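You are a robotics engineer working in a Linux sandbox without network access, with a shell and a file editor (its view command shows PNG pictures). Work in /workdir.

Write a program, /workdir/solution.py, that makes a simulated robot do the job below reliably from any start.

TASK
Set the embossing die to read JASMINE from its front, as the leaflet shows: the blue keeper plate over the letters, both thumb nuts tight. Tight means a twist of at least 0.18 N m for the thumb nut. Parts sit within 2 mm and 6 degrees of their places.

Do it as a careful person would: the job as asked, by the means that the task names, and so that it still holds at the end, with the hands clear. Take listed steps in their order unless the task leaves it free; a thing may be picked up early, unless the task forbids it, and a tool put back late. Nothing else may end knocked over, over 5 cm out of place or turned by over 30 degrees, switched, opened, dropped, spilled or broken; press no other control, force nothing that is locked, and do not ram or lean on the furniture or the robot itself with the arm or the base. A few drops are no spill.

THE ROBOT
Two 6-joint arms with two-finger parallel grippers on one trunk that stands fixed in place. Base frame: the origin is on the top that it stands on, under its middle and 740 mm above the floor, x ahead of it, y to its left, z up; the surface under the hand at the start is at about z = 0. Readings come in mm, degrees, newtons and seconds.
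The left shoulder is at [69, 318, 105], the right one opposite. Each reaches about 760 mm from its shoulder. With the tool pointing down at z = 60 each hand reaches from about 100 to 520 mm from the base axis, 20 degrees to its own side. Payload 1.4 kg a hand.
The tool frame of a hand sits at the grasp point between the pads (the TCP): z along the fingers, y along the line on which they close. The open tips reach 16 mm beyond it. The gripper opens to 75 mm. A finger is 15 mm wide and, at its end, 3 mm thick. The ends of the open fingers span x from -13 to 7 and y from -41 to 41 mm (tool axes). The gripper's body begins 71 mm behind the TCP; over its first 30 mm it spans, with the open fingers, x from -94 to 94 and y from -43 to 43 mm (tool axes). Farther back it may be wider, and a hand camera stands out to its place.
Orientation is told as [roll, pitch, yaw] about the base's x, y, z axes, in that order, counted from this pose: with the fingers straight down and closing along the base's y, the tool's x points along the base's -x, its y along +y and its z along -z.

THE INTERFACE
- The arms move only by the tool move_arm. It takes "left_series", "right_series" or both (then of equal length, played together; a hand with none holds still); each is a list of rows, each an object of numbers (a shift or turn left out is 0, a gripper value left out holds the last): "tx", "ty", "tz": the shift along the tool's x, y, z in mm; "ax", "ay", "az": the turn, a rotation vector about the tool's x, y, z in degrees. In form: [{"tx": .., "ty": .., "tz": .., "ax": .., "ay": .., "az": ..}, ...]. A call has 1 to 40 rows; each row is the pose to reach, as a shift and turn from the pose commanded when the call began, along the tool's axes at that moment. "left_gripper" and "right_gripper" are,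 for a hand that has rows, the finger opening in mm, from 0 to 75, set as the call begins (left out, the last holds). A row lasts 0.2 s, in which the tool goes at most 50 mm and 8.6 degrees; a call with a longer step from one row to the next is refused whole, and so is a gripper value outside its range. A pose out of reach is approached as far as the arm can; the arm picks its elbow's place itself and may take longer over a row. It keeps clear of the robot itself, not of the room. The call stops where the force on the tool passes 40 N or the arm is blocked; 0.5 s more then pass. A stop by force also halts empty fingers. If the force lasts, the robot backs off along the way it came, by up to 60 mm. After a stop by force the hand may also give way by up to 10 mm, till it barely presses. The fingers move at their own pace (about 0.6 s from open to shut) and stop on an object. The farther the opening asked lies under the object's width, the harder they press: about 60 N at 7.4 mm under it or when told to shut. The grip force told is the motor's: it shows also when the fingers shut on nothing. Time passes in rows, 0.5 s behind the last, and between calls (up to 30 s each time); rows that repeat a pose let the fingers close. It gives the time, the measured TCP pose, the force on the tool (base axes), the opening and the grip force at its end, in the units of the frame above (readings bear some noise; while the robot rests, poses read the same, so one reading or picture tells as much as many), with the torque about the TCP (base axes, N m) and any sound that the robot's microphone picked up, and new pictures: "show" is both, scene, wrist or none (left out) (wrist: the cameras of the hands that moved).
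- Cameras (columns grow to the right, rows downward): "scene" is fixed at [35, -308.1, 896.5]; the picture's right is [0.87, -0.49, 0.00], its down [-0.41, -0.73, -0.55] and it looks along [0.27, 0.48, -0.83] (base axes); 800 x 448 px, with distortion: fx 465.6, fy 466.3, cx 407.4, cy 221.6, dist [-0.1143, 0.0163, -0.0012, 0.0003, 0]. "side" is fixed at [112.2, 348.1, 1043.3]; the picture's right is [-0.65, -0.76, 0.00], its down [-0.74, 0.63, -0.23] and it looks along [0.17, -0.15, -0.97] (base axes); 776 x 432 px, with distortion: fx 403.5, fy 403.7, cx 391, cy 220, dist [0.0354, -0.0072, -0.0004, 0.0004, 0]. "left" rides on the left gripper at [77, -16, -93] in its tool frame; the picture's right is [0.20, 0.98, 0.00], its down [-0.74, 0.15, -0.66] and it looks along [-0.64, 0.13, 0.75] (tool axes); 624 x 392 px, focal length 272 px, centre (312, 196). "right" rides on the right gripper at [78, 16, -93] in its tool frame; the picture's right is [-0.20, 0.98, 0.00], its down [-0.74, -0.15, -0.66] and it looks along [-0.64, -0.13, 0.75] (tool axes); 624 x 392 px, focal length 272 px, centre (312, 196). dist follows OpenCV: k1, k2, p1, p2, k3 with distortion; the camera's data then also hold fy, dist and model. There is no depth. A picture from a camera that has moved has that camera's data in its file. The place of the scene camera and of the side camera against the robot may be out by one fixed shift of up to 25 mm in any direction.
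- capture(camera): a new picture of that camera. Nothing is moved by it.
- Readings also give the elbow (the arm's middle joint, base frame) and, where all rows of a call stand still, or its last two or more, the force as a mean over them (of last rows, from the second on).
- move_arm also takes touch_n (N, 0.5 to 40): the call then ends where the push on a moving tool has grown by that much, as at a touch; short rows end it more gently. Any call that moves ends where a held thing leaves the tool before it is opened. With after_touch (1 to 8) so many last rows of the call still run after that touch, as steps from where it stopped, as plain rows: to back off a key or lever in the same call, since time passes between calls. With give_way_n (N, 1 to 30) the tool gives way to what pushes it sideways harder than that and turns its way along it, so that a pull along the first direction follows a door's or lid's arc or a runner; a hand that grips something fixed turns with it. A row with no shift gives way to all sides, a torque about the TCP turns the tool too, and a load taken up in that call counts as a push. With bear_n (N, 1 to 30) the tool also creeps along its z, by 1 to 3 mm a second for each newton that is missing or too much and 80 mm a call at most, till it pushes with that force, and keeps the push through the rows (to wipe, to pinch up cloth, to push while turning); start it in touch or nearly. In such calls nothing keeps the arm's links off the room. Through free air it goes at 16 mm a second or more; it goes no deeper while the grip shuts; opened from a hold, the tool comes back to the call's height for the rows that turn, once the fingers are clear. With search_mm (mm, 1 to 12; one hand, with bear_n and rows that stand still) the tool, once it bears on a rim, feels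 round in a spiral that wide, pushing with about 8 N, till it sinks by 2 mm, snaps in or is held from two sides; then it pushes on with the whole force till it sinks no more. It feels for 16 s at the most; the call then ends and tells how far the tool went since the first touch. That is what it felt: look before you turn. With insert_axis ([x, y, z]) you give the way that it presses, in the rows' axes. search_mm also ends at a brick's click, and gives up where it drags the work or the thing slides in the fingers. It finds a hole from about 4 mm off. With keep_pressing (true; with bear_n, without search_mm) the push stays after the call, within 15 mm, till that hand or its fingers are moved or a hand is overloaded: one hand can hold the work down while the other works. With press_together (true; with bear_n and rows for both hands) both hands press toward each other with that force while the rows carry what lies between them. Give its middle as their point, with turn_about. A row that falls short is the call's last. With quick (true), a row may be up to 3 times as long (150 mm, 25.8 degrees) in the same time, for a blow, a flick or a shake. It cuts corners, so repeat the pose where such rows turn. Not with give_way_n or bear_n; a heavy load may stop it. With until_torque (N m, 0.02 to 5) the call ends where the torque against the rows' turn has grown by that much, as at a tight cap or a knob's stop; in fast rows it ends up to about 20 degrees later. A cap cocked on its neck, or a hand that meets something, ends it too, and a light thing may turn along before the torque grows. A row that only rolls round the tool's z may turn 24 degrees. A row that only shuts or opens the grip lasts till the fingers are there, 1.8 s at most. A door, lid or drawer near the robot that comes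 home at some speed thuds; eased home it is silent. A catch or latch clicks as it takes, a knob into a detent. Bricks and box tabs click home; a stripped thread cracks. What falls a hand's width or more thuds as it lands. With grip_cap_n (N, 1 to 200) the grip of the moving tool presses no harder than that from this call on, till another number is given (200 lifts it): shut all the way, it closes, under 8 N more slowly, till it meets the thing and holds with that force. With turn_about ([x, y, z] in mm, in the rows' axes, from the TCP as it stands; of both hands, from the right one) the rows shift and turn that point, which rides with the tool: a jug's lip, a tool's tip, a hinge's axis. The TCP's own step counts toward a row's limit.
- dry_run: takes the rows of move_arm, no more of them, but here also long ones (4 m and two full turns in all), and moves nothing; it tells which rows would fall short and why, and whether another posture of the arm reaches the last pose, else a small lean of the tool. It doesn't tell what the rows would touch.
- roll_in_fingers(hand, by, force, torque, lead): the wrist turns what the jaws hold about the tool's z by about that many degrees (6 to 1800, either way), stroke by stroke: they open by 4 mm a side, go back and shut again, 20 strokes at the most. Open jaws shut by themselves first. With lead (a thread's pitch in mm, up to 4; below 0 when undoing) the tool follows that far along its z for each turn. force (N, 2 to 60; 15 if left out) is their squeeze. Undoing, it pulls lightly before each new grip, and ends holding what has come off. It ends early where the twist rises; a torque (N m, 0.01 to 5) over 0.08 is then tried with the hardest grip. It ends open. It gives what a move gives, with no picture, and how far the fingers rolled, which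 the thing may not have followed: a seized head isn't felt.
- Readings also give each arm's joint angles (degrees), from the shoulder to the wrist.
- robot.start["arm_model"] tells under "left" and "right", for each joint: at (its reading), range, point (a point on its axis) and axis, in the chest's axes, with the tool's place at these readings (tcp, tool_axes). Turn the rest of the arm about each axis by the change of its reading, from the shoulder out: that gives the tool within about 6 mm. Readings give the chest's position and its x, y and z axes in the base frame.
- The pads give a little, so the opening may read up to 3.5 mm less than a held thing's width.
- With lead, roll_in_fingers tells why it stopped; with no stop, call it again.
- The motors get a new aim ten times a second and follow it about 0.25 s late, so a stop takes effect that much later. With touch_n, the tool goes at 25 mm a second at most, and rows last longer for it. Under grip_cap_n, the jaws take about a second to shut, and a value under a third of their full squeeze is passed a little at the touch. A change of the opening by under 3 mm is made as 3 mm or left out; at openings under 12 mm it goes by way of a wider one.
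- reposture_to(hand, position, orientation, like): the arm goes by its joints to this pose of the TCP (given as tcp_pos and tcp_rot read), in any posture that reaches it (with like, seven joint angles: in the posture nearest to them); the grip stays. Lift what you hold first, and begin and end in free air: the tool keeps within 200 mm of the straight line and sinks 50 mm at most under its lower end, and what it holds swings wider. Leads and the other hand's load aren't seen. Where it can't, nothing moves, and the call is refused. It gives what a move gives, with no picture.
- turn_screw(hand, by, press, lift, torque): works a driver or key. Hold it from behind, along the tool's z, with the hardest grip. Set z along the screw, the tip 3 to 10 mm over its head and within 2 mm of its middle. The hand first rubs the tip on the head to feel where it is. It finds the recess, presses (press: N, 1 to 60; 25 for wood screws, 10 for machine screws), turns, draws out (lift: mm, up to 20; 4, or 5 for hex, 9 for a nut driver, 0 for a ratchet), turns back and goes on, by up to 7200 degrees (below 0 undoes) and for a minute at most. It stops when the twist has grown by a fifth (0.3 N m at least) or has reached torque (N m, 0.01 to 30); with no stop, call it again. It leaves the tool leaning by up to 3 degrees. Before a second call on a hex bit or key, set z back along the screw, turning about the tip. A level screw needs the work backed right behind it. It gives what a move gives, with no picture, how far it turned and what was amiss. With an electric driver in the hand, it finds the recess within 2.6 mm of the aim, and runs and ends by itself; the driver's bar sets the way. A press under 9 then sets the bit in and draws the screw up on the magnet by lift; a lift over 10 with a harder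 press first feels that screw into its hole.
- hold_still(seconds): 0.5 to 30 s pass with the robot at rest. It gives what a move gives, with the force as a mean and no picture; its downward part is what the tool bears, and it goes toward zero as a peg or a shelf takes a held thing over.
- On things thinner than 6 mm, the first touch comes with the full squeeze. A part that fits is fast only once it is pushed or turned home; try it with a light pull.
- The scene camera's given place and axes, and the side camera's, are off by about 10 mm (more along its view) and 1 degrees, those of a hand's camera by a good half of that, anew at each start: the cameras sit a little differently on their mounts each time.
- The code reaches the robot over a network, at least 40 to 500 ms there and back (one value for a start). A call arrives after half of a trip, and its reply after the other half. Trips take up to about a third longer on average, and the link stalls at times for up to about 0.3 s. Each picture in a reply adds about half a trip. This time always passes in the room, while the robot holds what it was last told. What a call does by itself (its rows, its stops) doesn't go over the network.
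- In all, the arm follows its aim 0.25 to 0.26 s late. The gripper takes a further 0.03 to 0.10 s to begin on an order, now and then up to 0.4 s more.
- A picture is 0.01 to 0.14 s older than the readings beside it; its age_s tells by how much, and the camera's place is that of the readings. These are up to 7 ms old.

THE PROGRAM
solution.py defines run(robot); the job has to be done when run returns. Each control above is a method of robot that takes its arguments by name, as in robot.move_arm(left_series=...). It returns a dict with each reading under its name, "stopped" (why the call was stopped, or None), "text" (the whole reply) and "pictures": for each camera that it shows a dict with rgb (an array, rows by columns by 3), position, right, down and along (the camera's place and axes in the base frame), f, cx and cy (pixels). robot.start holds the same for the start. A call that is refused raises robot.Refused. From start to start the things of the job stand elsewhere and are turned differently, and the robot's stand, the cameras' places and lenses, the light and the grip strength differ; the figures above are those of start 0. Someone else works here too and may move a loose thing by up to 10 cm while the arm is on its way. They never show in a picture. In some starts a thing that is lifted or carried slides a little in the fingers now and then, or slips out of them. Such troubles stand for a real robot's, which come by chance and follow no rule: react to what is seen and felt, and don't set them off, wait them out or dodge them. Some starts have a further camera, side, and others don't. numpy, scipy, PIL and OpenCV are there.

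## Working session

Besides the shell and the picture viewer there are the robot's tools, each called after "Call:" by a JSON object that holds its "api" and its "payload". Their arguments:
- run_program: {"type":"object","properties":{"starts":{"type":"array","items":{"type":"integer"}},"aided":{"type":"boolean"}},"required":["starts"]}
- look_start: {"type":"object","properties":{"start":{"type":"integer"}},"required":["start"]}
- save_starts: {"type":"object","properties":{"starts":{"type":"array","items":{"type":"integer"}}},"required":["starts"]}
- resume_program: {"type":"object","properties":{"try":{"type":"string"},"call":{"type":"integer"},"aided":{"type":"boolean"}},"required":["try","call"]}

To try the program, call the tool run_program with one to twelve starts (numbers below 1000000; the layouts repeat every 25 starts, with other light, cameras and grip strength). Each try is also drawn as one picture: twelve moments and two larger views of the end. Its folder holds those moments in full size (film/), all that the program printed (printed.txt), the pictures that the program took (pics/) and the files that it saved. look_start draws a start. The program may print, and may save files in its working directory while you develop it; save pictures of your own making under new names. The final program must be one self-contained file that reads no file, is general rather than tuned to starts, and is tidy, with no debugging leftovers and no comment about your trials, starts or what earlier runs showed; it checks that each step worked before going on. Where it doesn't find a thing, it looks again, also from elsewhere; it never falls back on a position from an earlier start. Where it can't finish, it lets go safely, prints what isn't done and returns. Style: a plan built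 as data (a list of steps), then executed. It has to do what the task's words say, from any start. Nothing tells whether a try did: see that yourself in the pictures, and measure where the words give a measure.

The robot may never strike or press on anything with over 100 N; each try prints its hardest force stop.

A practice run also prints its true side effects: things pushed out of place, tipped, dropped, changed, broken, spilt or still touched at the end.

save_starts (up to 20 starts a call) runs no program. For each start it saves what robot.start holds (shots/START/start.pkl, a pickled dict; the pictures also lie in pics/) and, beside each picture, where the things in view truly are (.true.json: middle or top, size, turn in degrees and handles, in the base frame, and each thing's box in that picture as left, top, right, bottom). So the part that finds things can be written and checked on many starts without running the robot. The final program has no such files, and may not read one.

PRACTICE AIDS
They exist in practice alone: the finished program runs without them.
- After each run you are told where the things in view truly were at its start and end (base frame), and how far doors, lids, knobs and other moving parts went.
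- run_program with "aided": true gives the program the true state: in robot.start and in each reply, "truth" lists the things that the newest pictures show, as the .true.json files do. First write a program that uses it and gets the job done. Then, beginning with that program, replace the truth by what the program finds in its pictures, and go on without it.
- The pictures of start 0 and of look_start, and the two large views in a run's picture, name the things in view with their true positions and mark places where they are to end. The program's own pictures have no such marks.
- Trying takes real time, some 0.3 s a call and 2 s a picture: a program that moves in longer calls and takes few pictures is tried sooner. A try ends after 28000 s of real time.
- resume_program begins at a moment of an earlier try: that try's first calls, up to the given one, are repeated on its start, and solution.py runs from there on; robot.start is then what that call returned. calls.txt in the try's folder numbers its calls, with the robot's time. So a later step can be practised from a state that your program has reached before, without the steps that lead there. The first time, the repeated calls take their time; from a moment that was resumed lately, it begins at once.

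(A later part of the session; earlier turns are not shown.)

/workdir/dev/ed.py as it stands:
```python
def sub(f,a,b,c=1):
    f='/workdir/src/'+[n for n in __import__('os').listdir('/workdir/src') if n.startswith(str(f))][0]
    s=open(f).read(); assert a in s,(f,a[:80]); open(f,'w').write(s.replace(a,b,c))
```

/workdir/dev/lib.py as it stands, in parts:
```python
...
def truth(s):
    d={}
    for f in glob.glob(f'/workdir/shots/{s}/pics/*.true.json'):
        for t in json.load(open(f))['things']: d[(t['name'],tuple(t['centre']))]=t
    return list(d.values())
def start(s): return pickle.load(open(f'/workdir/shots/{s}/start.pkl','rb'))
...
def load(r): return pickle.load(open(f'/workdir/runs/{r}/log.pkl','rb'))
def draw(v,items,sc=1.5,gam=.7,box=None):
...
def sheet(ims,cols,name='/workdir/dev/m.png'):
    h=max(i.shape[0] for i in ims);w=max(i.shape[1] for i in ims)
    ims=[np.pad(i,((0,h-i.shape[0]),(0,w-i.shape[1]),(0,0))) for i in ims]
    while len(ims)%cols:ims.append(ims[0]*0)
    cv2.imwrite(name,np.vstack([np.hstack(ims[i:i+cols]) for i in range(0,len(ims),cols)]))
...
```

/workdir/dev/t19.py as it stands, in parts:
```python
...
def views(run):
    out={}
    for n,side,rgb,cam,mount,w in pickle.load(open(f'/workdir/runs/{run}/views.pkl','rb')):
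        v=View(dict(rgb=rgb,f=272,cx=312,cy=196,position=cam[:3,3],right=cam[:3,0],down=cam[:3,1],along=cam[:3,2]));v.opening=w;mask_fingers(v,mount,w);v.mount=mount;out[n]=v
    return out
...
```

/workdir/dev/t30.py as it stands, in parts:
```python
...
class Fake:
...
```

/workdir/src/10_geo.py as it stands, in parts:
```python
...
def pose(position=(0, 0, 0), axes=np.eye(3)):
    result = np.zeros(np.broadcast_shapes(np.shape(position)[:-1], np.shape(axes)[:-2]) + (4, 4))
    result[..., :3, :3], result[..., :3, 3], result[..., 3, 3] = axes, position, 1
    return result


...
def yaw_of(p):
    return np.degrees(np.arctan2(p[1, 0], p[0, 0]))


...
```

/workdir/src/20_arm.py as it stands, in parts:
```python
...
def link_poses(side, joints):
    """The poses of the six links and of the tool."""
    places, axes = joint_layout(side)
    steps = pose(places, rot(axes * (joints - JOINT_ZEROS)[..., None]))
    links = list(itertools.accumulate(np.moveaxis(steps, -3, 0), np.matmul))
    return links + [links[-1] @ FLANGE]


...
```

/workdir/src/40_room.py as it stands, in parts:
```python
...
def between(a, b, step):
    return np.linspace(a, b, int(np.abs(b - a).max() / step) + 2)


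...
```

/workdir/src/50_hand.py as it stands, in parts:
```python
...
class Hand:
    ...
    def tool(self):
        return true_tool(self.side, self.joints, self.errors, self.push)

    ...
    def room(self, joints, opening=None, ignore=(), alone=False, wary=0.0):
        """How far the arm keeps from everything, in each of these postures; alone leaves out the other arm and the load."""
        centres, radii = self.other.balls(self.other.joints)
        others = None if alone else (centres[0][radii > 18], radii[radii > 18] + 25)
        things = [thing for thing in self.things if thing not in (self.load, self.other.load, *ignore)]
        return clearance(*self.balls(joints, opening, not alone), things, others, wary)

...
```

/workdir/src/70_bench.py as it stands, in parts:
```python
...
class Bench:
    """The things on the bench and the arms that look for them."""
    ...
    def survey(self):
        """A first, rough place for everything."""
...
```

```bash
cd /workdir; cat dev/t30.py dev/lib.py dev/harness.py dev/dbg.py dev/ed.py; cat dev/t19.py dev/t20.py dev/t23.py dev/t34.py
```

```text
# first moves of the survey on saved starts, with a perfect fake robot
from lib import *
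import lib
from multiprocessing import Pool
class Done(BaseException):pass
class Fake:
    class Refused(Exception):pass
    def __init__(s,st):s.start=st;s.r={k:v for k,v in st.items()};s.r.update(stopped=None,text='');s.n=0
    def put(s,h,T):
        s.r=dict(s.r);s.r[h+'_tcp_pos']=T[:3,3];s.r[h+'_tcp_rot']=Rotation.from_matrix(T[:3,:3]@TOOL_DOWN).as_euler('xyz',degrees=True)
    def move_arm(s,**k):
        s.n+=1
        if k.get('show'):raise Done
        for h in SIDES:
            if h+'_series' in k:
                w=k[h+'_series'][-1];s.put(h,tcp(s.r,h)@nudge(np.array([w[c] for c in('tx','ty','tz','ax','ay','az')])))
        return s.r
    def reposture_to(s,**k):return s.r
    def capture(s,camera):return s.r
def one(n):
    r=Fake(start(n));b=Bench(r);o=''
    try:
        b.survey();o=' '.join(f'{h.side[0]} {h.tool[:3,3].round()} room {h.room(h.joints)[0]:.0f}' for h in b.hands)
        for h in b.hands:h.park()
        b.seek(b.die)
    except Done:return f'{n} ok {r.n} {o}'
    except Trouble as e:return f'{n} FAIL {e} {o}'
if __name__=='__main__':
    S=list(map(int,sys.argv[1:])) or sorted(int(d.split('/')[-1]) for d in glob.glob('/workdir/shots/*'))
    with Pool(3) as p:
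        for l in p.imap(one,S):
            if 'FAIL' in l or '-' in ''.join(w[:1] for w in l.split('room ')[1:]) or len(S)<9:print(l,flush=True)
import glob,pickle,json,sys,time
for _f in sorted(glob.glob('/workdir/src/*.py')): exec(compile(open(_f).read(),_f,'exec'))
np.set_printoptions(precision=2,suppress=True,linewidth=170)
def truth(s):
    d={}
    for f in glob.glob(f'/workdir/shots/{s}/pics/*.true.json'):
        for t in json.load(open(f))['things']: d[(t['name'],tuple(t['centre']))]=t
    return list(d.values())
def start(s): return pickle.load(open(f'/workdir/shots/{s}/start.pkl','rb'))
def rpy(r): return Rotation.from_euler('xyz',r,degrees=True).as_matrix()@TOOL_DOWN
def tcp(res,h): return pose(res[h+'_tcp_pos'],rpy(res[h+'_tcp_rot']))
def nominal(h):
    s=1 if h=='left' else -1
    R=np.array([[0.2036*s,0.979,0],[-0.7388,0.1536*s,-0.6563],[-0.6425,0.1338*s,0.7545]]).T
    return pose((77.5,-16*s,-92.8),Rotation.from_matrix(R).as_matrix())
def load(r): return pickle.load(open(f'/workdir/runs/{r}/log.pkl','rb'))
def draw(v,items,sc=1.5,gam=.7,box=None):
    x0,y0,x1,y1=box or (0,0,v.rgb.shape[1],v.rgb.shape[0])
    im=v.rgb*(.6+.4*v.clear[...,None])
    im=(255*(cv2.resize(im[y0:y1,x0:x1,::-1],None,fx=sc,fy=sc,interpolation=cv2.INTER_CUBIC).clip(0,255)/255)**gam).astype(np.uint8)
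    for k,(shape,P) in enumerate(items):
        S=shape(apply(inverse(P),v.camera[:3,3]),v)
        for u in v.project(apply(P,S[:,:3])): 
            u=np.rint(((u-(x0,y0))+.5)*sc-.5).astype(int)
            if 0<=u[0]<im.shape[1]-1 and 0<=u[1]<im.shape[0]-1: im[u[1]:u[1]+1+(sc>=2),u[0]:u[0]+1+(sc>=2)]=[(0,0,255),(0,255,0),(255,0,255)][k%3]
    return im
def sheet(ims,cols,name='/workdir/dev/m.png'):
    h=max(i.shape[0] for i in ims);w=max(i.shape[1] for i in ims)
    ims=[np.pad(i,((0,h-i.shape[0]),(0,w-i.shape[1]),(0,0))) for i in ims]
    while len(ims)%cols:ims.append(ims[0]*0)
    cv2.imwrite(name,np.vstack([np.hstack(ims[i:i+cols]) for i in range(0,len(ims),cols)]))
def plot(series,xr,yr,size=(260,200),title=''):
    im=np.full((size[1],size[0],3),255,np.uint8);f=lambda x,y:(int((x-xr[0])/(xr[1]-xr[0])*size[0]),int((yr[1]-y)/(yr[1]-yr[0])*size[1]))
    cv2.line(im,f(xr[0],0),f(xr[1],0),(180,)*3);cv2.line(im,f(0,yr[0]),f(0,yr[1]),(180,)*3);cv2.rectangle(im,(0,0),(size[0]-1,size[1]-1),(0,0,0))
    for k,(xs,ys) in enumerate(series):
        for x,y in zip(xs,ys):cv2.circle(im,f(x,y),2,[(255,0,0),(0,0,255),(0,150,0),(0,0,0)][k%4],-1)
    cv2.putText(im,title,(3,12),0,.4,(0,0,0));return im
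# dev harness: logs, overlays, checkpoints at each step, resume
from dbg import *
import lib,traceback
CFG=dict(stop=None,resume=None)
def wrap_fn(owner,name,after=None,before=None):
    f=getattr(owner,name)
    def g(*a,**k):
        st=before(*a,**k) if before else None
        r=f(*a,**k)
        if after:after(r,st,*a,**k)
        return r
    setattr(owner,name,g)
LAST=[None]
def _bf(r,st,view,shape,*a,**k):LAST[0]=(r,shape)
wrap_fn(lib,'best_fit',_bf)
def tname(th):return {'block':f'letter {(th.letter or "").lower()} block','plate':'keeper plate','tray':'letter tray'}.get(th.kind)
def tru(th):
    if th.kind=='nut':return [(t['centre'],t['yaw'],t['tilt']) for t in TRUTH.get('nuts',[])]
    t=TRUTH.get(tname(th));return t and (t['centre'],t['yaw'],t['tilt'])
def _sp(r,st,b,h,v,th,near,span,turn=None):
    f=LAST[0];say('spot',h.side[0],th,span,'NONE' if r is None else gap(st,r),f and f'{f[0].share:.2f} {f[0].count}',th.pose[:3,3].round(),round(yaw_of(th.pose)),tru(th) or '')
    overlay('spot_'+th.kind,v,[(f[1],f[0].pose)] if f else [],1.5)
def _sp0(b,h,v,th,*a):LAST[0]=None;return th.pose
wrap_fn(lib.Bench,'spot',_sp,_sp0)
FIT=[]
def _ft(r,st,views,shape,*a,**k):r.shape=shape;FIT.append(r);del FIT[:-14]
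wrap_fn(lib,'fit',_ft)
def _sd(r,st,b,h,v):
    f=max(FIT[-6:],key=Fit.merit)
    say('die',h.side[0],'NONE' if r is None else gap(st,r),f'{f.share:.2f} {f.count}');overlay('die',v,[(f.shape,f.pose)]+([(h.load.shape(True),h.tool@h.hold)] if h.load else []),1.5)
wrap_fn(lib.Bench,'see_die',_sd,lambda b,h,v:b.die.pose)
def _sh(v,st,h):
    say('held',gap(st,h.hold),' '.join(f'{f.share:.1f}/{f.count}' for f in FIT[-7:]),tru(h.load) or '');overlay('held',v,[(h.load.shape(True),h.tool@h.hold)],*((1.5,) if h.load.kind=='plate' else (3,(200,100,440,300))))
wrap_fn(lib,'see_held',_sh,lambda h:h.hold)
wrap_fn(lib,'take',None,lambda b,th,m:say('move',th,m.hand.side,f'cost {m.cost:.1f} tilt {180-lean_of(m.grasp):.0f}','final' if m.final else f'spot {m.goal[:3,3]} {yaw_of(m.goal):.0f} rim {by_rim(m.grasp)}'))
def _sa(r,st,b,h,th,where):
    f=max(FIT[-3 if th.kind=='plate' else -1:],key=Fit.merit)
    say('again','NONE' if r is None else gap(where,r),f'{f.share:.2f} {f.count}');overlay('again',LOOK[0],[(th.shape(),f.pose)],1.5)
LOOK=[None]
wrap_fn(lib.Hand,'look',lambda v,st,h:LOOK.__setitem__(0,v))
wrap_fn(lib.Bench,'see_again',_sa)
wrap_fn(lib,'sink',lambda r,st,h,T:say('sink',gap(T,h.tool),h.force))
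wrap_fn(lib,'rub',lambda r,st,h,T,rad,sw:say('rub',rad,gap(T,h.tool),h.force))
wrap_fn(lib,'work_in',lambda r,st,h,T,k:say('work_in',r,gap(T,h.tool)),lambda h,T,k:say('aimed',gap(T,h.tool),round(float(tilt_of(T))),round(yaw_of(T)),h.load,tru(h.load) or ''))
wrap_fn(lib,'nut_height',lambda r,st,b,h,n:say('nut height',r[1],f'{LAST[0][0].share:.2f}',tru(n)))
wrap_fn(lib,'stroke_poses',lambda r,*a:say('strokes',r[0].side,5*len(r[1]),round(180-lean_of(r[1][0]))))
wrap_fn(lib,'find_mount',lambda r,st,v,t:say('mount',round(r[1],2),gap(t,r[0])))
wrap_fn(lib.Bench,'find_front',lambda r,st,b:say('front',r,b.faces))
wrap_fn(lib.Bench,'find_leaflet',lambda r,st,b,m:say('leaflet',[(t.pose[:2,3],round(yaw_of(t.pose))) for t in b.all('leaflet')],tt('leaflet')))
wrap_fn(lib.Bench,'read_tray',lambda r,st,b:say('tray',[(t.letter,*t.pose[:2,3].round().astype(int).tolist(),round(yaw_of(t.pose)),t.margin) for t in b.all('block')]))
def _pl(r,st,h,poses,opening=None,may_stop=False,**o):
    if 'until_torque' in o or (opening in(0,lib.STROKE_GRIP)) or (len(poses)==1 and 'show' not in o):say('play',len(poses),opening,r,'w',h.width,h.reply[h.side+'_grip_force'],h.torque,h.force,extra(h.reply)[:120] if r else '')
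wrap_fn(lib.Hand,'play',_pl)
wrap_fn(lib,'read_word',lambda r,st,b:say('word',*r))
VIEWS=[]
wrap_fn(lib.Hand,'look',lambda v,st,h:VIEWS.append((NOW[0],h.side,v.rgb.astype(np.uint8),v.camera,h.mount,h.width)) if CFG.get('views') else None)
class Stop(BaseException):pass
def _pf(b,step):
    say('=====',step[0]);checkpoint((b,step[0]),step[0].split()[0]+step[0].split()[-1])
    if CFG['stop'] and CFG['stop'] in step[0]:raise Stop
wrap_fn(lib,'perform',None,_pf)
lib.print=lambda *a:(say(*a),'done' in a[0][:4] or print(*a))
def run(robot):
    try:
        if CFG['resume']:
            b,name=restore(robot,CFG['resume']);plan=lib.SURVEY+(lib.assembly(b) if not name.startswith('find') else [])
            if name.startswith('set'):plan=[p for p in plan if not(p[0].startswith('set') and p[2].seat is not None)];k=3
            else:k=[p[0] for p in plan].index(name)
            B=lib.Bench;lib.Bench=lambda r:b;lib.SURVEY=plan[k:]
            if not name.startswith('find'):lib.assembly=lambda b:[]
        lib.run(Spy(robot))
    except Stop:pass
    except Exception:
        say(traceback.format_exc());print(traceback.format_exc()[-700:])
    finally:
        save()
        if VIEWS:pickle.dump(VIEWS,open('views.pkl','wb'))
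# dev-only hooks: log calls, fits and overlays into the run folder
import lib,os
from lib import *
OUT=open('out.txt','w');LOG=[];T0=time.time()
def say(*a): print(f'[{NOW[0]}|{NOW[1]:.0f}s]',*a,file=OUT,flush=True)
NOW=[0,0.];TRUTH={}
class Spy:
    def __init__(s,r):s.r=r;s.start=r.start;s.Refused=r.Refused;s.keep(r.start)
    def keep(s,res):
        for t in res.get('truth') or []:
            k=t['name'] if 'nut' not in t['name'] else None
            if k:TRUTH[k]=t
        if res.get('truth'):TRUTH['nuts']=[t for t in res['truth'] if 'nut' in t['name']]
    def __getattr__(s,n):
        f=getattr(s.r,n)
        def g(**kw):
            res=f(**kw);NOW[0]+=1;NOW[1]=res.get('t',NOW[1]);s.keep(res)
            if res.get('stopped'):say('STOPPED',n,res['stopped'])
            LOG.append((NOW[0],n,{k:v for k,v in kw.items() if 'series' not in k},{k:v for k,v in res.items() if k not in('pictures','truth')}))
            return res
        return g
def overlay(tag,v,items,sc=2,box=None):
    os.makedirs('ov',exist_ok=True);cv2.imwrite(f'ov/{NOW[0]:04d}_{tag}.jpg',draw(v,items,sc,.6,box),[1,88])
def tt(name):
    t=TRUTH.get(name);return t and (t['centre'],t['yaw'],t['tilt'],t['foot_top_z'])
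def extra(res): return ' | '.join(l for l in res['text'].split('\n') if l and not l.startswith(('left_','right_','chest','t:')))[:400]
def save(): pickle.dump(LOG,open('log.pkl','wb'));say('real',time.time()-T0,'cpu',time.process_time())
STATE=[]
_note=lib.Hand.note
def note(s,reply):
    _note(s,reply);STATE.append((NOW[0],s.side,s.command,s.reading,s.anchored,reply.get(s.side+'_mean force'),s.force,s.torque,s.width))
lib.Hand.note=note
def save(): pickle.dump((LOG,STATE),open('log.pkl','wb'));say('real',time.time()-T0,'cpu',time.process_time())
class _P(pickle.Pickler):
    def persistent_id(s,o): return 'robot' if isinstance(o,Spy) else None
def checkpoint(w,name):
    with open(f'ck_{name}_{NOW[0]}.pkl','wb') as f:_P(f).dump((w,NOW[0],TRUTH))
def restore(robot,path):
    spy=Spy(robot)
    class U(pickle.Unpickler):
        def persistent_load(s,i):return spy
    w,NOW[0],t=U(open(glob.glob('/workdir/runs/'+path)[0],'rb')).load();TRUTH.update(t);return w
def sub(f,a,b,c=1):
    f='/workdir/src/'+[n for n in __import__('os').listdir('/workdir/src') if n.startswith(str(f))][0]
    s=open(f).read(); assert a in s,(f,a[:80]); open(f,'w').write(s.replace(a,b,c))
from lib import *
def views(run):
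    out={}
    for n,side,rgb,cam,mount,w in pickle.load(open(f'/workdir/runs/{run}/views.pkl','rb')):
        v=View(dict(rgb=rgb,f=272,cx=312,cy=196,position=cam[:3,3],right=cam[:3,0],down=cam[:3,1],along=cam[:3,2]));v.opening=w;mask_fingers(v,mount,w);v.mount=mount;out[n]=v
    return out
if __name__=='__main__':
  V=views('031_start4');D=flat(340,195,24,46)
  for n in(37,39,41):
    v=V[n];sc,w=search([v],PATTERNS['die'],D[:3,3],28,2.5,46+np.arange(-9,10,3))[0];print(n,round(sc,2),gap(D,w))
    for x in(-40,-20,0,20,40):
        f=fit([v],die_shape,D@pose((x,0,0)),(15,15,3,1,1,4),(8,7,5,3.5,2.5,2));print(x,round(f.share,2),f.count,gap(np.eye(4),inverse(D)@f.pose))
from t19 import *
class U(pickle.Unpickler):
    def persistent_load(s,i):return None
def ck(run,name):return U(open(glob.glob(f'/workdir/runs/{run}/ck_{name}*')[0],'rb')).load()[0][0]
if __name__=='__main__':
    V=views('034_start0');b=ck('034_start0','fasten1');D=b.die.pose
    ims=[]
    for n,box in((285,(230,0,410,260)),(312,(200,60,380,200)),(384,(230,0,410,260))):
        v=V[n];ims.append(draw(v,[(closed_die_shape,D)],3.3,.7,box))
    rm=sheet(ims,3)
from t20 import *
import re
def dieviews(run):
    return [(int(m[1]),m[2]) for m in re.finditer(r'^\[(\d+)\|\d+s\] die (\w)',open(f'/workdir/runs/{run}/out.txt').read(),re.M)]
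def state(run,n):
    c=max((int(f.split('_')[-1][:-4]),f) for f in glob.glob(f'/workdir/runs/{run}/ck_*') if int(f.split('_')[-1][:-4])<n)[1]
    return U(open(c,'rb')).load()[0]
if __name__=='__main__':
  for run,lo,hi in(('034_start0',60,460),('034_start3',170,430)):
    V=views(run);print(run)
    for n,s in dieviews(run):
        if not lo<n<hi:continue
        b,step=state(run,n);v=V[n];h=b.hands[s=='r'];tool=v.camera@inverse(v.mount);D=b.die.pose
        parts=[p for p in b.things if p.seat is not None and p.kind!='nut']
        k='block' if 'set' in step else 'plate' if 'plate' in step else 'nut'
        hold={'block':flat(0,0,0),'plate':0,'nut':0}
        # approximate held part as a hider
        H=[]
        if k=='plate':H=[Thing('plate',flat(*apply(tool,TIP)-(0,0,4),yaw_of(D)))]
        elif k=='block':H=[Thing('block',flat(*apply(tool,TIP)-(0,0,15),yaw_of(D)),1)]
        else:H=[Thing('nut',flat(*apply(tool,TIP)-(0,0,7),yaw_of(tool)))] if v.opening<35 else [Thing('nut',D@flat(x,0,z)) for x in STUDS for z in(8,16)]
        hid=lambda P,e:np.any([t.hides(P,e) for t in H],0)
        out=[]
        pt=D@pose(apply(inverse(D),apply(tool,TIP))*(1,0,0)+(0,0,0 if k=='block' else 26))
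        for sp,noise in(((3,3,2,.6,.6,.6),.5),((2,2,1.2,.35,.35,.35),2.)):
            f=fit([v],filled_die_shape(parts),D,sp,(10,7,5,3.5,2.5,2),hid,noise)
            g=gap(np.eye(4),inverse(pt)@f.pose@inverse(D)@pt);out.append(f'{g} {f.share:.2f} {f.count}')
        print(n,k,len(parts),*out)
from t19 import *
ims=[]
for run,ns in(('036_start47',(70,75,77)),('036_start35',(229,234,236))):
    V=views(run)
    for n in ns:ims.append(draw(V[n],[],1,.7))
sheet(ims,3)
```

```bash
cd /workdir; time python3 dev/t30.py 65; ls shots | tr '\n' ' '; cat > dev/t35.py <<'E'
from t30 import *
r=Fake(start(65));b=Bench(r);b.survey()
for t in b.things:print(t.kind,t.pose[:3,3].round(),round(yaw_of(t.pose)),t.margin)
print([ (t['name'],t['centre'],t['yaw']) for t in truth(65) if 'leaf' in t['name']])
for h in b.hands:
    print(h.side,h.joints,h.tool[:3,3],h.room(h.joints))
    P=np.array([(-swing, -18, 108, 65, 90, 0) for swing in (50, 70, 90, 110)], float)
    print(h.room(P,75,alone=True),h.room(P))
E
cd dev; python3 t35.py
```

```text
65 FAIL the left arm finds no free way l [388. 221. 125.] room -10 r [ 397. -296.  121.] room 53
0 1 10 11 12 13 14 15 16 17 18 19 2 20 21 22 23 24 26 27 3 30 32 37 4 40 41 42 45 5 51 52 53 55 57 58 6 60 62 65 66 67 7 8 9 pole [0. 0. 0.] 0 0.0
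die [460.  15.  24.] 0 50
tray [230. 105.   0.] 16 50
plate [690. 155.  14.] 20 50
leaflet [386. 356.   0.] -3 60
[('leaflet', [403.0, 357.0, 133.0], -7.0)]
left [11.88 25.04 74.19 81.52 89.64 11.78] [387.7 220.8 124.5] [-9.58]
[-78.46 -31.1    5.09  12.01] [-78.46 -31.1    5.09  12.01]
right [ 0.41 26.26 73.42 82.01 89.68  0.51] [ 397.3 -296.3  120.8] [53.]
[53. 53. 53. 53.] [53. 53. 53. 53.]
real	0m11.130s
user	0m9.877s
sys	0m0.221s
```

```bash
cd /workdir/dev; cat >> t35.py <<'E'
h=b.hands[0]
for bend in ((-25, 135, 60), (-10, 90, 70), (15, 55, 70), (-15, 65, 65), (-30, 70, 45),(-45,80,60),(-60,100,60),(-50,60,60)):
    Q=np.array([(s,*bend,90,0) for s in (12,0,-20,-40,-60,-80,-110)],float)
    print(bend,h.room(Q),link_poses('left',Q[0])[-1][:3,3])
for bend in ((-15, 65, 65), (-30, 70, 45),(-45,80,60)):
    Q=between(h.joints,np.array((12,*bend,90,12.)),5);print(h.room(Q))
E
python3 t35.py | tail -11
```

```text
(-25, 135, 60) [ -48.55  -71.96  -89.27 -102.77  -82.37  -31.05   12.01] [214.13 267.24  72.56]
(-10, 90, 70) [ -6.79 -12.36 -70.93 -64.9  -49.59   1.74  12.01] [340.79 240.32 236.52]
(15, 55, 70) [ -6.79  -8.5  -54.03 -17.98  -6.42   1.74  12.01] [469.64 212.93 287.82]
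(-15, 65, 65) [-6.79 -8.5  -9.77 -8.25 -4.17  1.74 12.01] [353.42 237.63 422.02]
(-30, 70, 45) [-6.79 -8.5  -9.77 -8.25 -4.17  1.74 12.01] [297.44 249.53 536.99]
(-45, 80, 60) [-6.79 -8.5  -9.77 -8.25 -4.17  1.74 12.01] [216.75 266.68 462.01]
(-60, 100, 60) [-6.79 -8.5  -9.77 -8.25 -4.17  1.74 12.01] [189.02 272.58 378.19]
(-50, 60, 60) [-6.79 -8.5  -9.77 -8.25 -4.17 -1.96 12.01] [101.16 291.25 567.23]
[-9.58 -6.81 -6.81 -6.8  -6.8  -6.8  -6.8  -6.8  -6.79 -6.79]
[-9.58 -6.81 -6.81 -6.81 -6.8  -6.8  -6.8  -6.8  -6.8  -6.8  -6.79 -6.79 -6.79]
[-9.58 -6.81 -6.81 -6.81 -6.81 -6.8  -6.8  -6.8  -6.8  -6.8  -6.8  -6.8  -6.79 -6.79 -6.79 -6.79]
```

```bash
cd /workdir/dev; python3 -c "
from ed import sub
sub(40,'for z in (0, 66, 132, 198)]','for z in (66, 132, 198)]')
"; time python3 t30.py
```

```text
2 ok 5 l [388. 220. 118.] room -7 r [ 396. -296.  124.] room 60
3 ok 5 l [386. 221. 144.] room -20 r [ 399. -296.  120.] room 60
4 ok 5 l [159. 540. 124.] room 60 r [ 378. -407.  130.] room -18
5 ok 5 l [396. 296. 136.] room -48 r [ 398. -296.  121.] room 60
6 ok 5 l [186. 622. 114.] room 60 r [ 398. -296.  124.] room -62
7 ok 5 l [388. 221. 122.] room -20 r [ 398. -296.  127.] room 60
8 ok 5 l [387. 221. 125.] room -34 r [ 398. -296.  120.] room 60
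10 ok 5 l [388. 221. 118.] room -17 r [ 397. -296.  122.] room 60
11 ok 5 l [189. 629. 113.] room 60 r [ 398. -296.  121.] room -42
12 ok 5 l [390. 220. 148.] room -34 r [ 397. -296.  121.] room 60
15 ok 5 l [388. 221. 124.] room -5 r [ 397. -296.  121.] room 60
17 ok 5 l [388. 221. 125.] room -51 r [ 397. -296.  120.] room 60
19 ok 5 l [160. 542. 127.] room 60 r [ 399. -296.  127.] room -56
20 ok 5 l [296. 378. 129.] room -79 r [ 398. -296.  121.] room 60
22 ok 5 l [160. 541. 126.] room 60 r [ 399. -300.  129.] room -88
23 ok 5 l [189. 629. 113.] room 60 r [ 398. -299.  124.] room -73
26 ok 5 l [388. 221. 124.] room -2 r [ 397. -296.  121.] room 60
30 ok 5 l [396. 296. 136.] room -41 r [ 397. -296.  121.] room 60
32 ok 5 l [389. 221. 122.] room -68 r [ 398. -296.  127.] room 60
37 ok 5 l [389. 221. 149.] room -27 r [ 397. -296.  121.] room 60
40 ok 5 l [388. 221. 125.] room -40 r [ 397. -296.  121.] room 60
41 ok 5 l [397. 296. 115.] room 37 r [ 397. -296.  121.] room -12
42 ok 5 l [389. 221. 125.] room -51 r [ 397. -296.  121.] room 60
45 ok 5 l [295. 379. 126.] room -45 r [ 397. -296.  120.] room 60
53 ok 5 l [386. 221. 144.] room -26 r [ 399. -296.  120.] room 60
55 ok 5 l [396. 296. 136.] room -41 r [ 398. -296.  121.] room 60
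57 ok 5 l [389. 221. 121.] room -41 r [ 399. -296.  127.] room 60
58 ok 5 l [387. 221. 125.] room -21 r [ 398. -296.  120.] room 60
62 ok 5 l [390. 220. 148.] room -40 r [ 397. -296.  121.] room 60
65 ok 5 l [388. 221. 125.] room -10 r [ 397. -296.  121.] room 60
67 ok 5 l [388. 221. 126.] room -44 r [ 397. -296.  121.] room 60
real	1m29.010s
user	2m46.015s
sys	0m1.848s
```

```bash
cd /workdir/dev; grep -n -B6 -A6 "left the tool" ../runs/036_start47/out.txt | cut -c1-220 | head -40; grep -n -B6 -A4 "left the tool" ../runs/036_start35/out.txt | cut -c1-220 | head -30; cat > t36.py <<'E'
from t19 import *
ims=[]
for run,ns in(('036_start47',(70,)),('036_start35',(229,)),('036_start39',None)):
    V=views(run)
    for n in ns or [sorted(V)[8]]:
        v=V[n];ims.append(draw(v,[],1.2,.7))
        m=np.dstack([v.map('dark'),v.map('ink'),v.map('brass')])*255
        ims.append(cv2.resize(m.astype(np.uint8),None,fx=1.2,fy=1.2))
sheet(ims,2)
E
rm -f m.png; python3 t36.py
```

```text
30-[57|163s] done: fetch the far parts
31-[57|163s] ===== set the letter E
32-[57|163s] move letter E left cost 2.4 tilt 24 final
33-[59|174s] spot l letter E 20 [-5.2   3.07 -0.04  0.79  0.29 -1.75] 0.83 111 [578. 440.   4.] -147 ([578.0, 413.0, 19.0], -149.0, 0)
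34-[63|182s] again [ 0.43 -0.91  0.06 -0.03 -0.05  0.06] 0.76 81
35-[64|184s] play 2 0 None w 17.3 52.2 [ 0.01 -0.02  0.01] [-0.4 -0.8 -0.1] 
36:[66|189s] STOPPED move_arm stopped in row 7 (left hand): the held thing left the tool; the commanded pose is now the measured one
37:[66|189s] trouble with 'set the letter E': the left arm was stopped: stopped in row 7 (left hand): the held thing left the tool; the commanded pose is now the measured one
38-[70|196s] spot l letter E 130 NONE None [576. 306.   0.] -140 ([609.0, 265.0, 11.0], -151.0, 100)
39-[75|207s] spot l letter E 130 NONE None [576. 306.   0.] -140 ([609.0, 265.0, 11.0], -151.0, 100)
40-[77|210s] spot l letter E 130 NONE None [576. 306.   0.] -140 ([609.0, 265.0, 11.0], -151.0, 100)
41-[79|214s] spot l letter E 130 NONE None [576. 306.   0.] -140 ([609.0, 265.0, 11.0], -151.0, 100)
42-[81|218s] spot l letter E 130 NONE None [576. 306.   0.] -140 ([609.0, 265.0, 11.0], -151.0, 100)
43-[83|222s] spot l letter E 130 NONE None [576. 306.   0.] -140 ([609.0, 265.0, 11.0], -151.0, 100)
135-[208|507s] ===== set the letter N
136-[208|507s] move letter N left cost 3.1 tilt 24 final
137-[210|511s] spot l letter N 20 [ 1.43  6.    2.71 -0.5   0.9   0.32] 0.90 118 [154.  54.   4.] 23 ([155.0, 50.0, 19.0], 22.0, 0)
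138-[217|518s] again [-1.29 -0.06  0.03 -0.02  0.08  0.03] 0.85 110
139-[221|522s] again [0.92 0.03 0.51 0.08 0.08 0.19] 0.86 113
140-[222|524s] play 2 0 None w 17.2 55.1 [-0.01 -0.04 -0.06] [-0.6 -1.1 -0.2] 
141:[225|529s] STOPPED move_arm stopped in row 5 (left hand): the held thing left the tool; the commanded pose is now the measured one
142:[225|529s] trouble with 'set the letter N': the left arm was stopped: stopped in row 5 (left hand): the held thing left the tool; the commanded pose is now the measured one
143-[229|533s] spot l letter N 130 NONE None [223.  11.   0.] 17 ([176.0, 52.0, 15.0], 19.0, 100)
144-[234|554s] spot l letter N 130 NONE None [223.  11.   0.] 17 ([176.0, 52.0, 15.0], 19.0, 100)
145-[236|559s] spot l letter N 130 NONE None [223.  11.   0.] 17 ([176.0, 52.0, 15.0], 19.0, 100)
146-[238|563s] spot l letter N 130 NONE None [223.  11.   0.] 17 ([176.0, 52.0, 15.0], 19.0, 100)
```

View /workdir/dev/m.png

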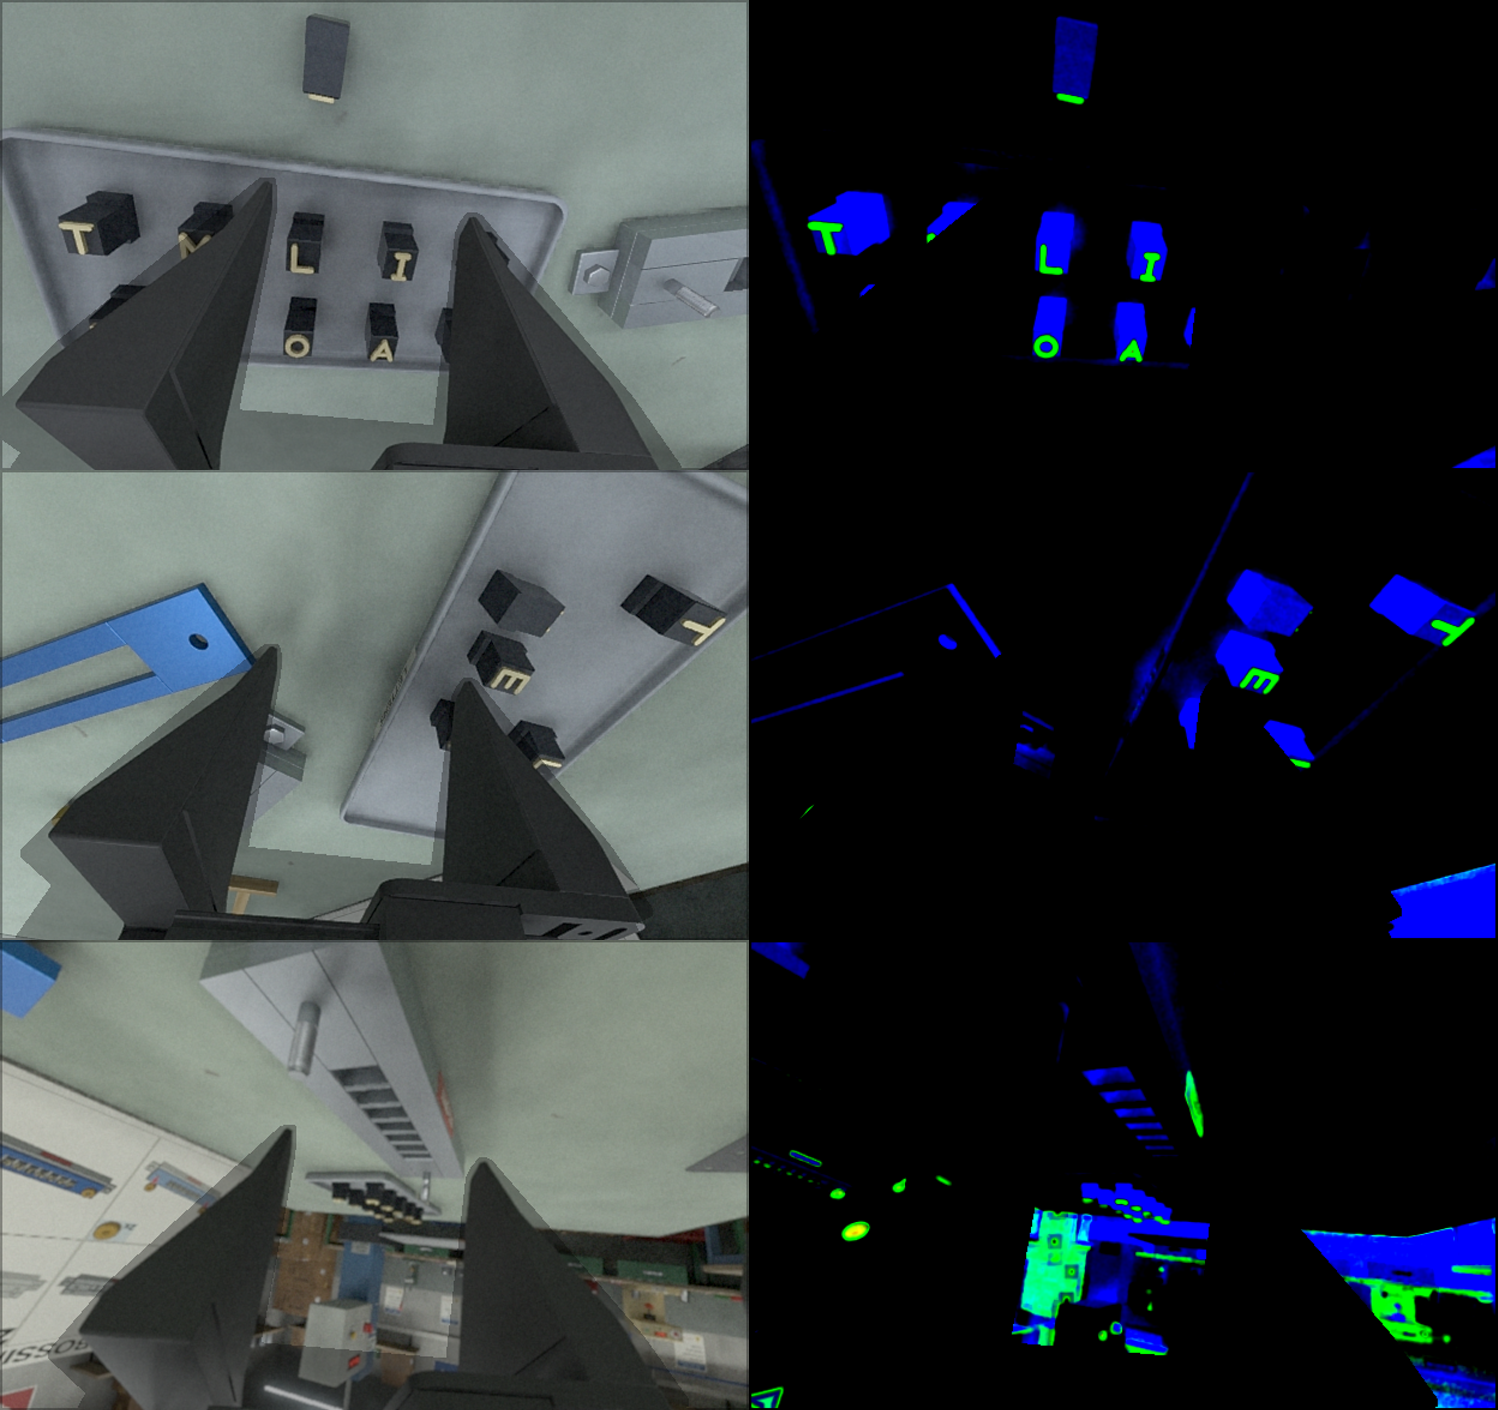

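```bash
cd /workdir/dev; cat > t36.py <<'E'
from t19 import *
ims=[]
for run,n,box in(('036_start47',70,(220,0,320,100)),('036_start35',229,(380,70,480,170)),('036_start35',229,(510,70,610,170))):
    v=views(run)[n];ims.append(draw(v,[],5,.45,box))
sheet(ims,3)
v=views('036_start47')[70];print(v.rgb[45,272],v.rgb[45,300],v.rgb[185,255],v.rgb[200,290])
v=views('036_start35')[229];print(v.rgb[115,445],v.rgb[115,480],v.rgb[105,412],v.rgb[170,375],v.rgb[60,300])
E
rm -f m.png; python3 t36.py; grep -n "truth\|TRUTH" dbg.py | head -3; python3 - <<'E'
import json,glob
print([t for t in json.load(open(glob.glob('/workdir/shots/0/pics/*scene.true.json')[0]))['things'] if 'letter e' in t['name'] or 'nut' in t['name']][:2])
E
```

```text
[37. 44. 49.] [77. 88. 86.] [6. 8. 9.] [60. 63. 68.]
[34. 39. 42.] [ 87.  96. 100.] [10. 14. 16.] [50. 57. 60.] [ 90. 105.  97.]
6:NOW=[0,0.];TRUTH={}
10:        for t in res.get('truth') or []:
12:            if k:TRUTH[k]=t
[{'name': 'letter e block', 'centre': [306.0, 501.0, 19.0], 'size': [16.0, 24.0, 30.0], 'yaw': -72.0, 'tilt': 0, 'foot_top_z': [4.0, 34.0], 'box': [329, 129, 340, 143]}, {'name': 'thumb nut', 'centre': [362.0, -86.0, 9.0], 'size': [29.0, 29.0, 18.0], 'yaw': 113.0, 'tilt': 0, 'foot_top_z': [0.0, 18.0], 'box': [478, 308, 493, 324]}]
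```

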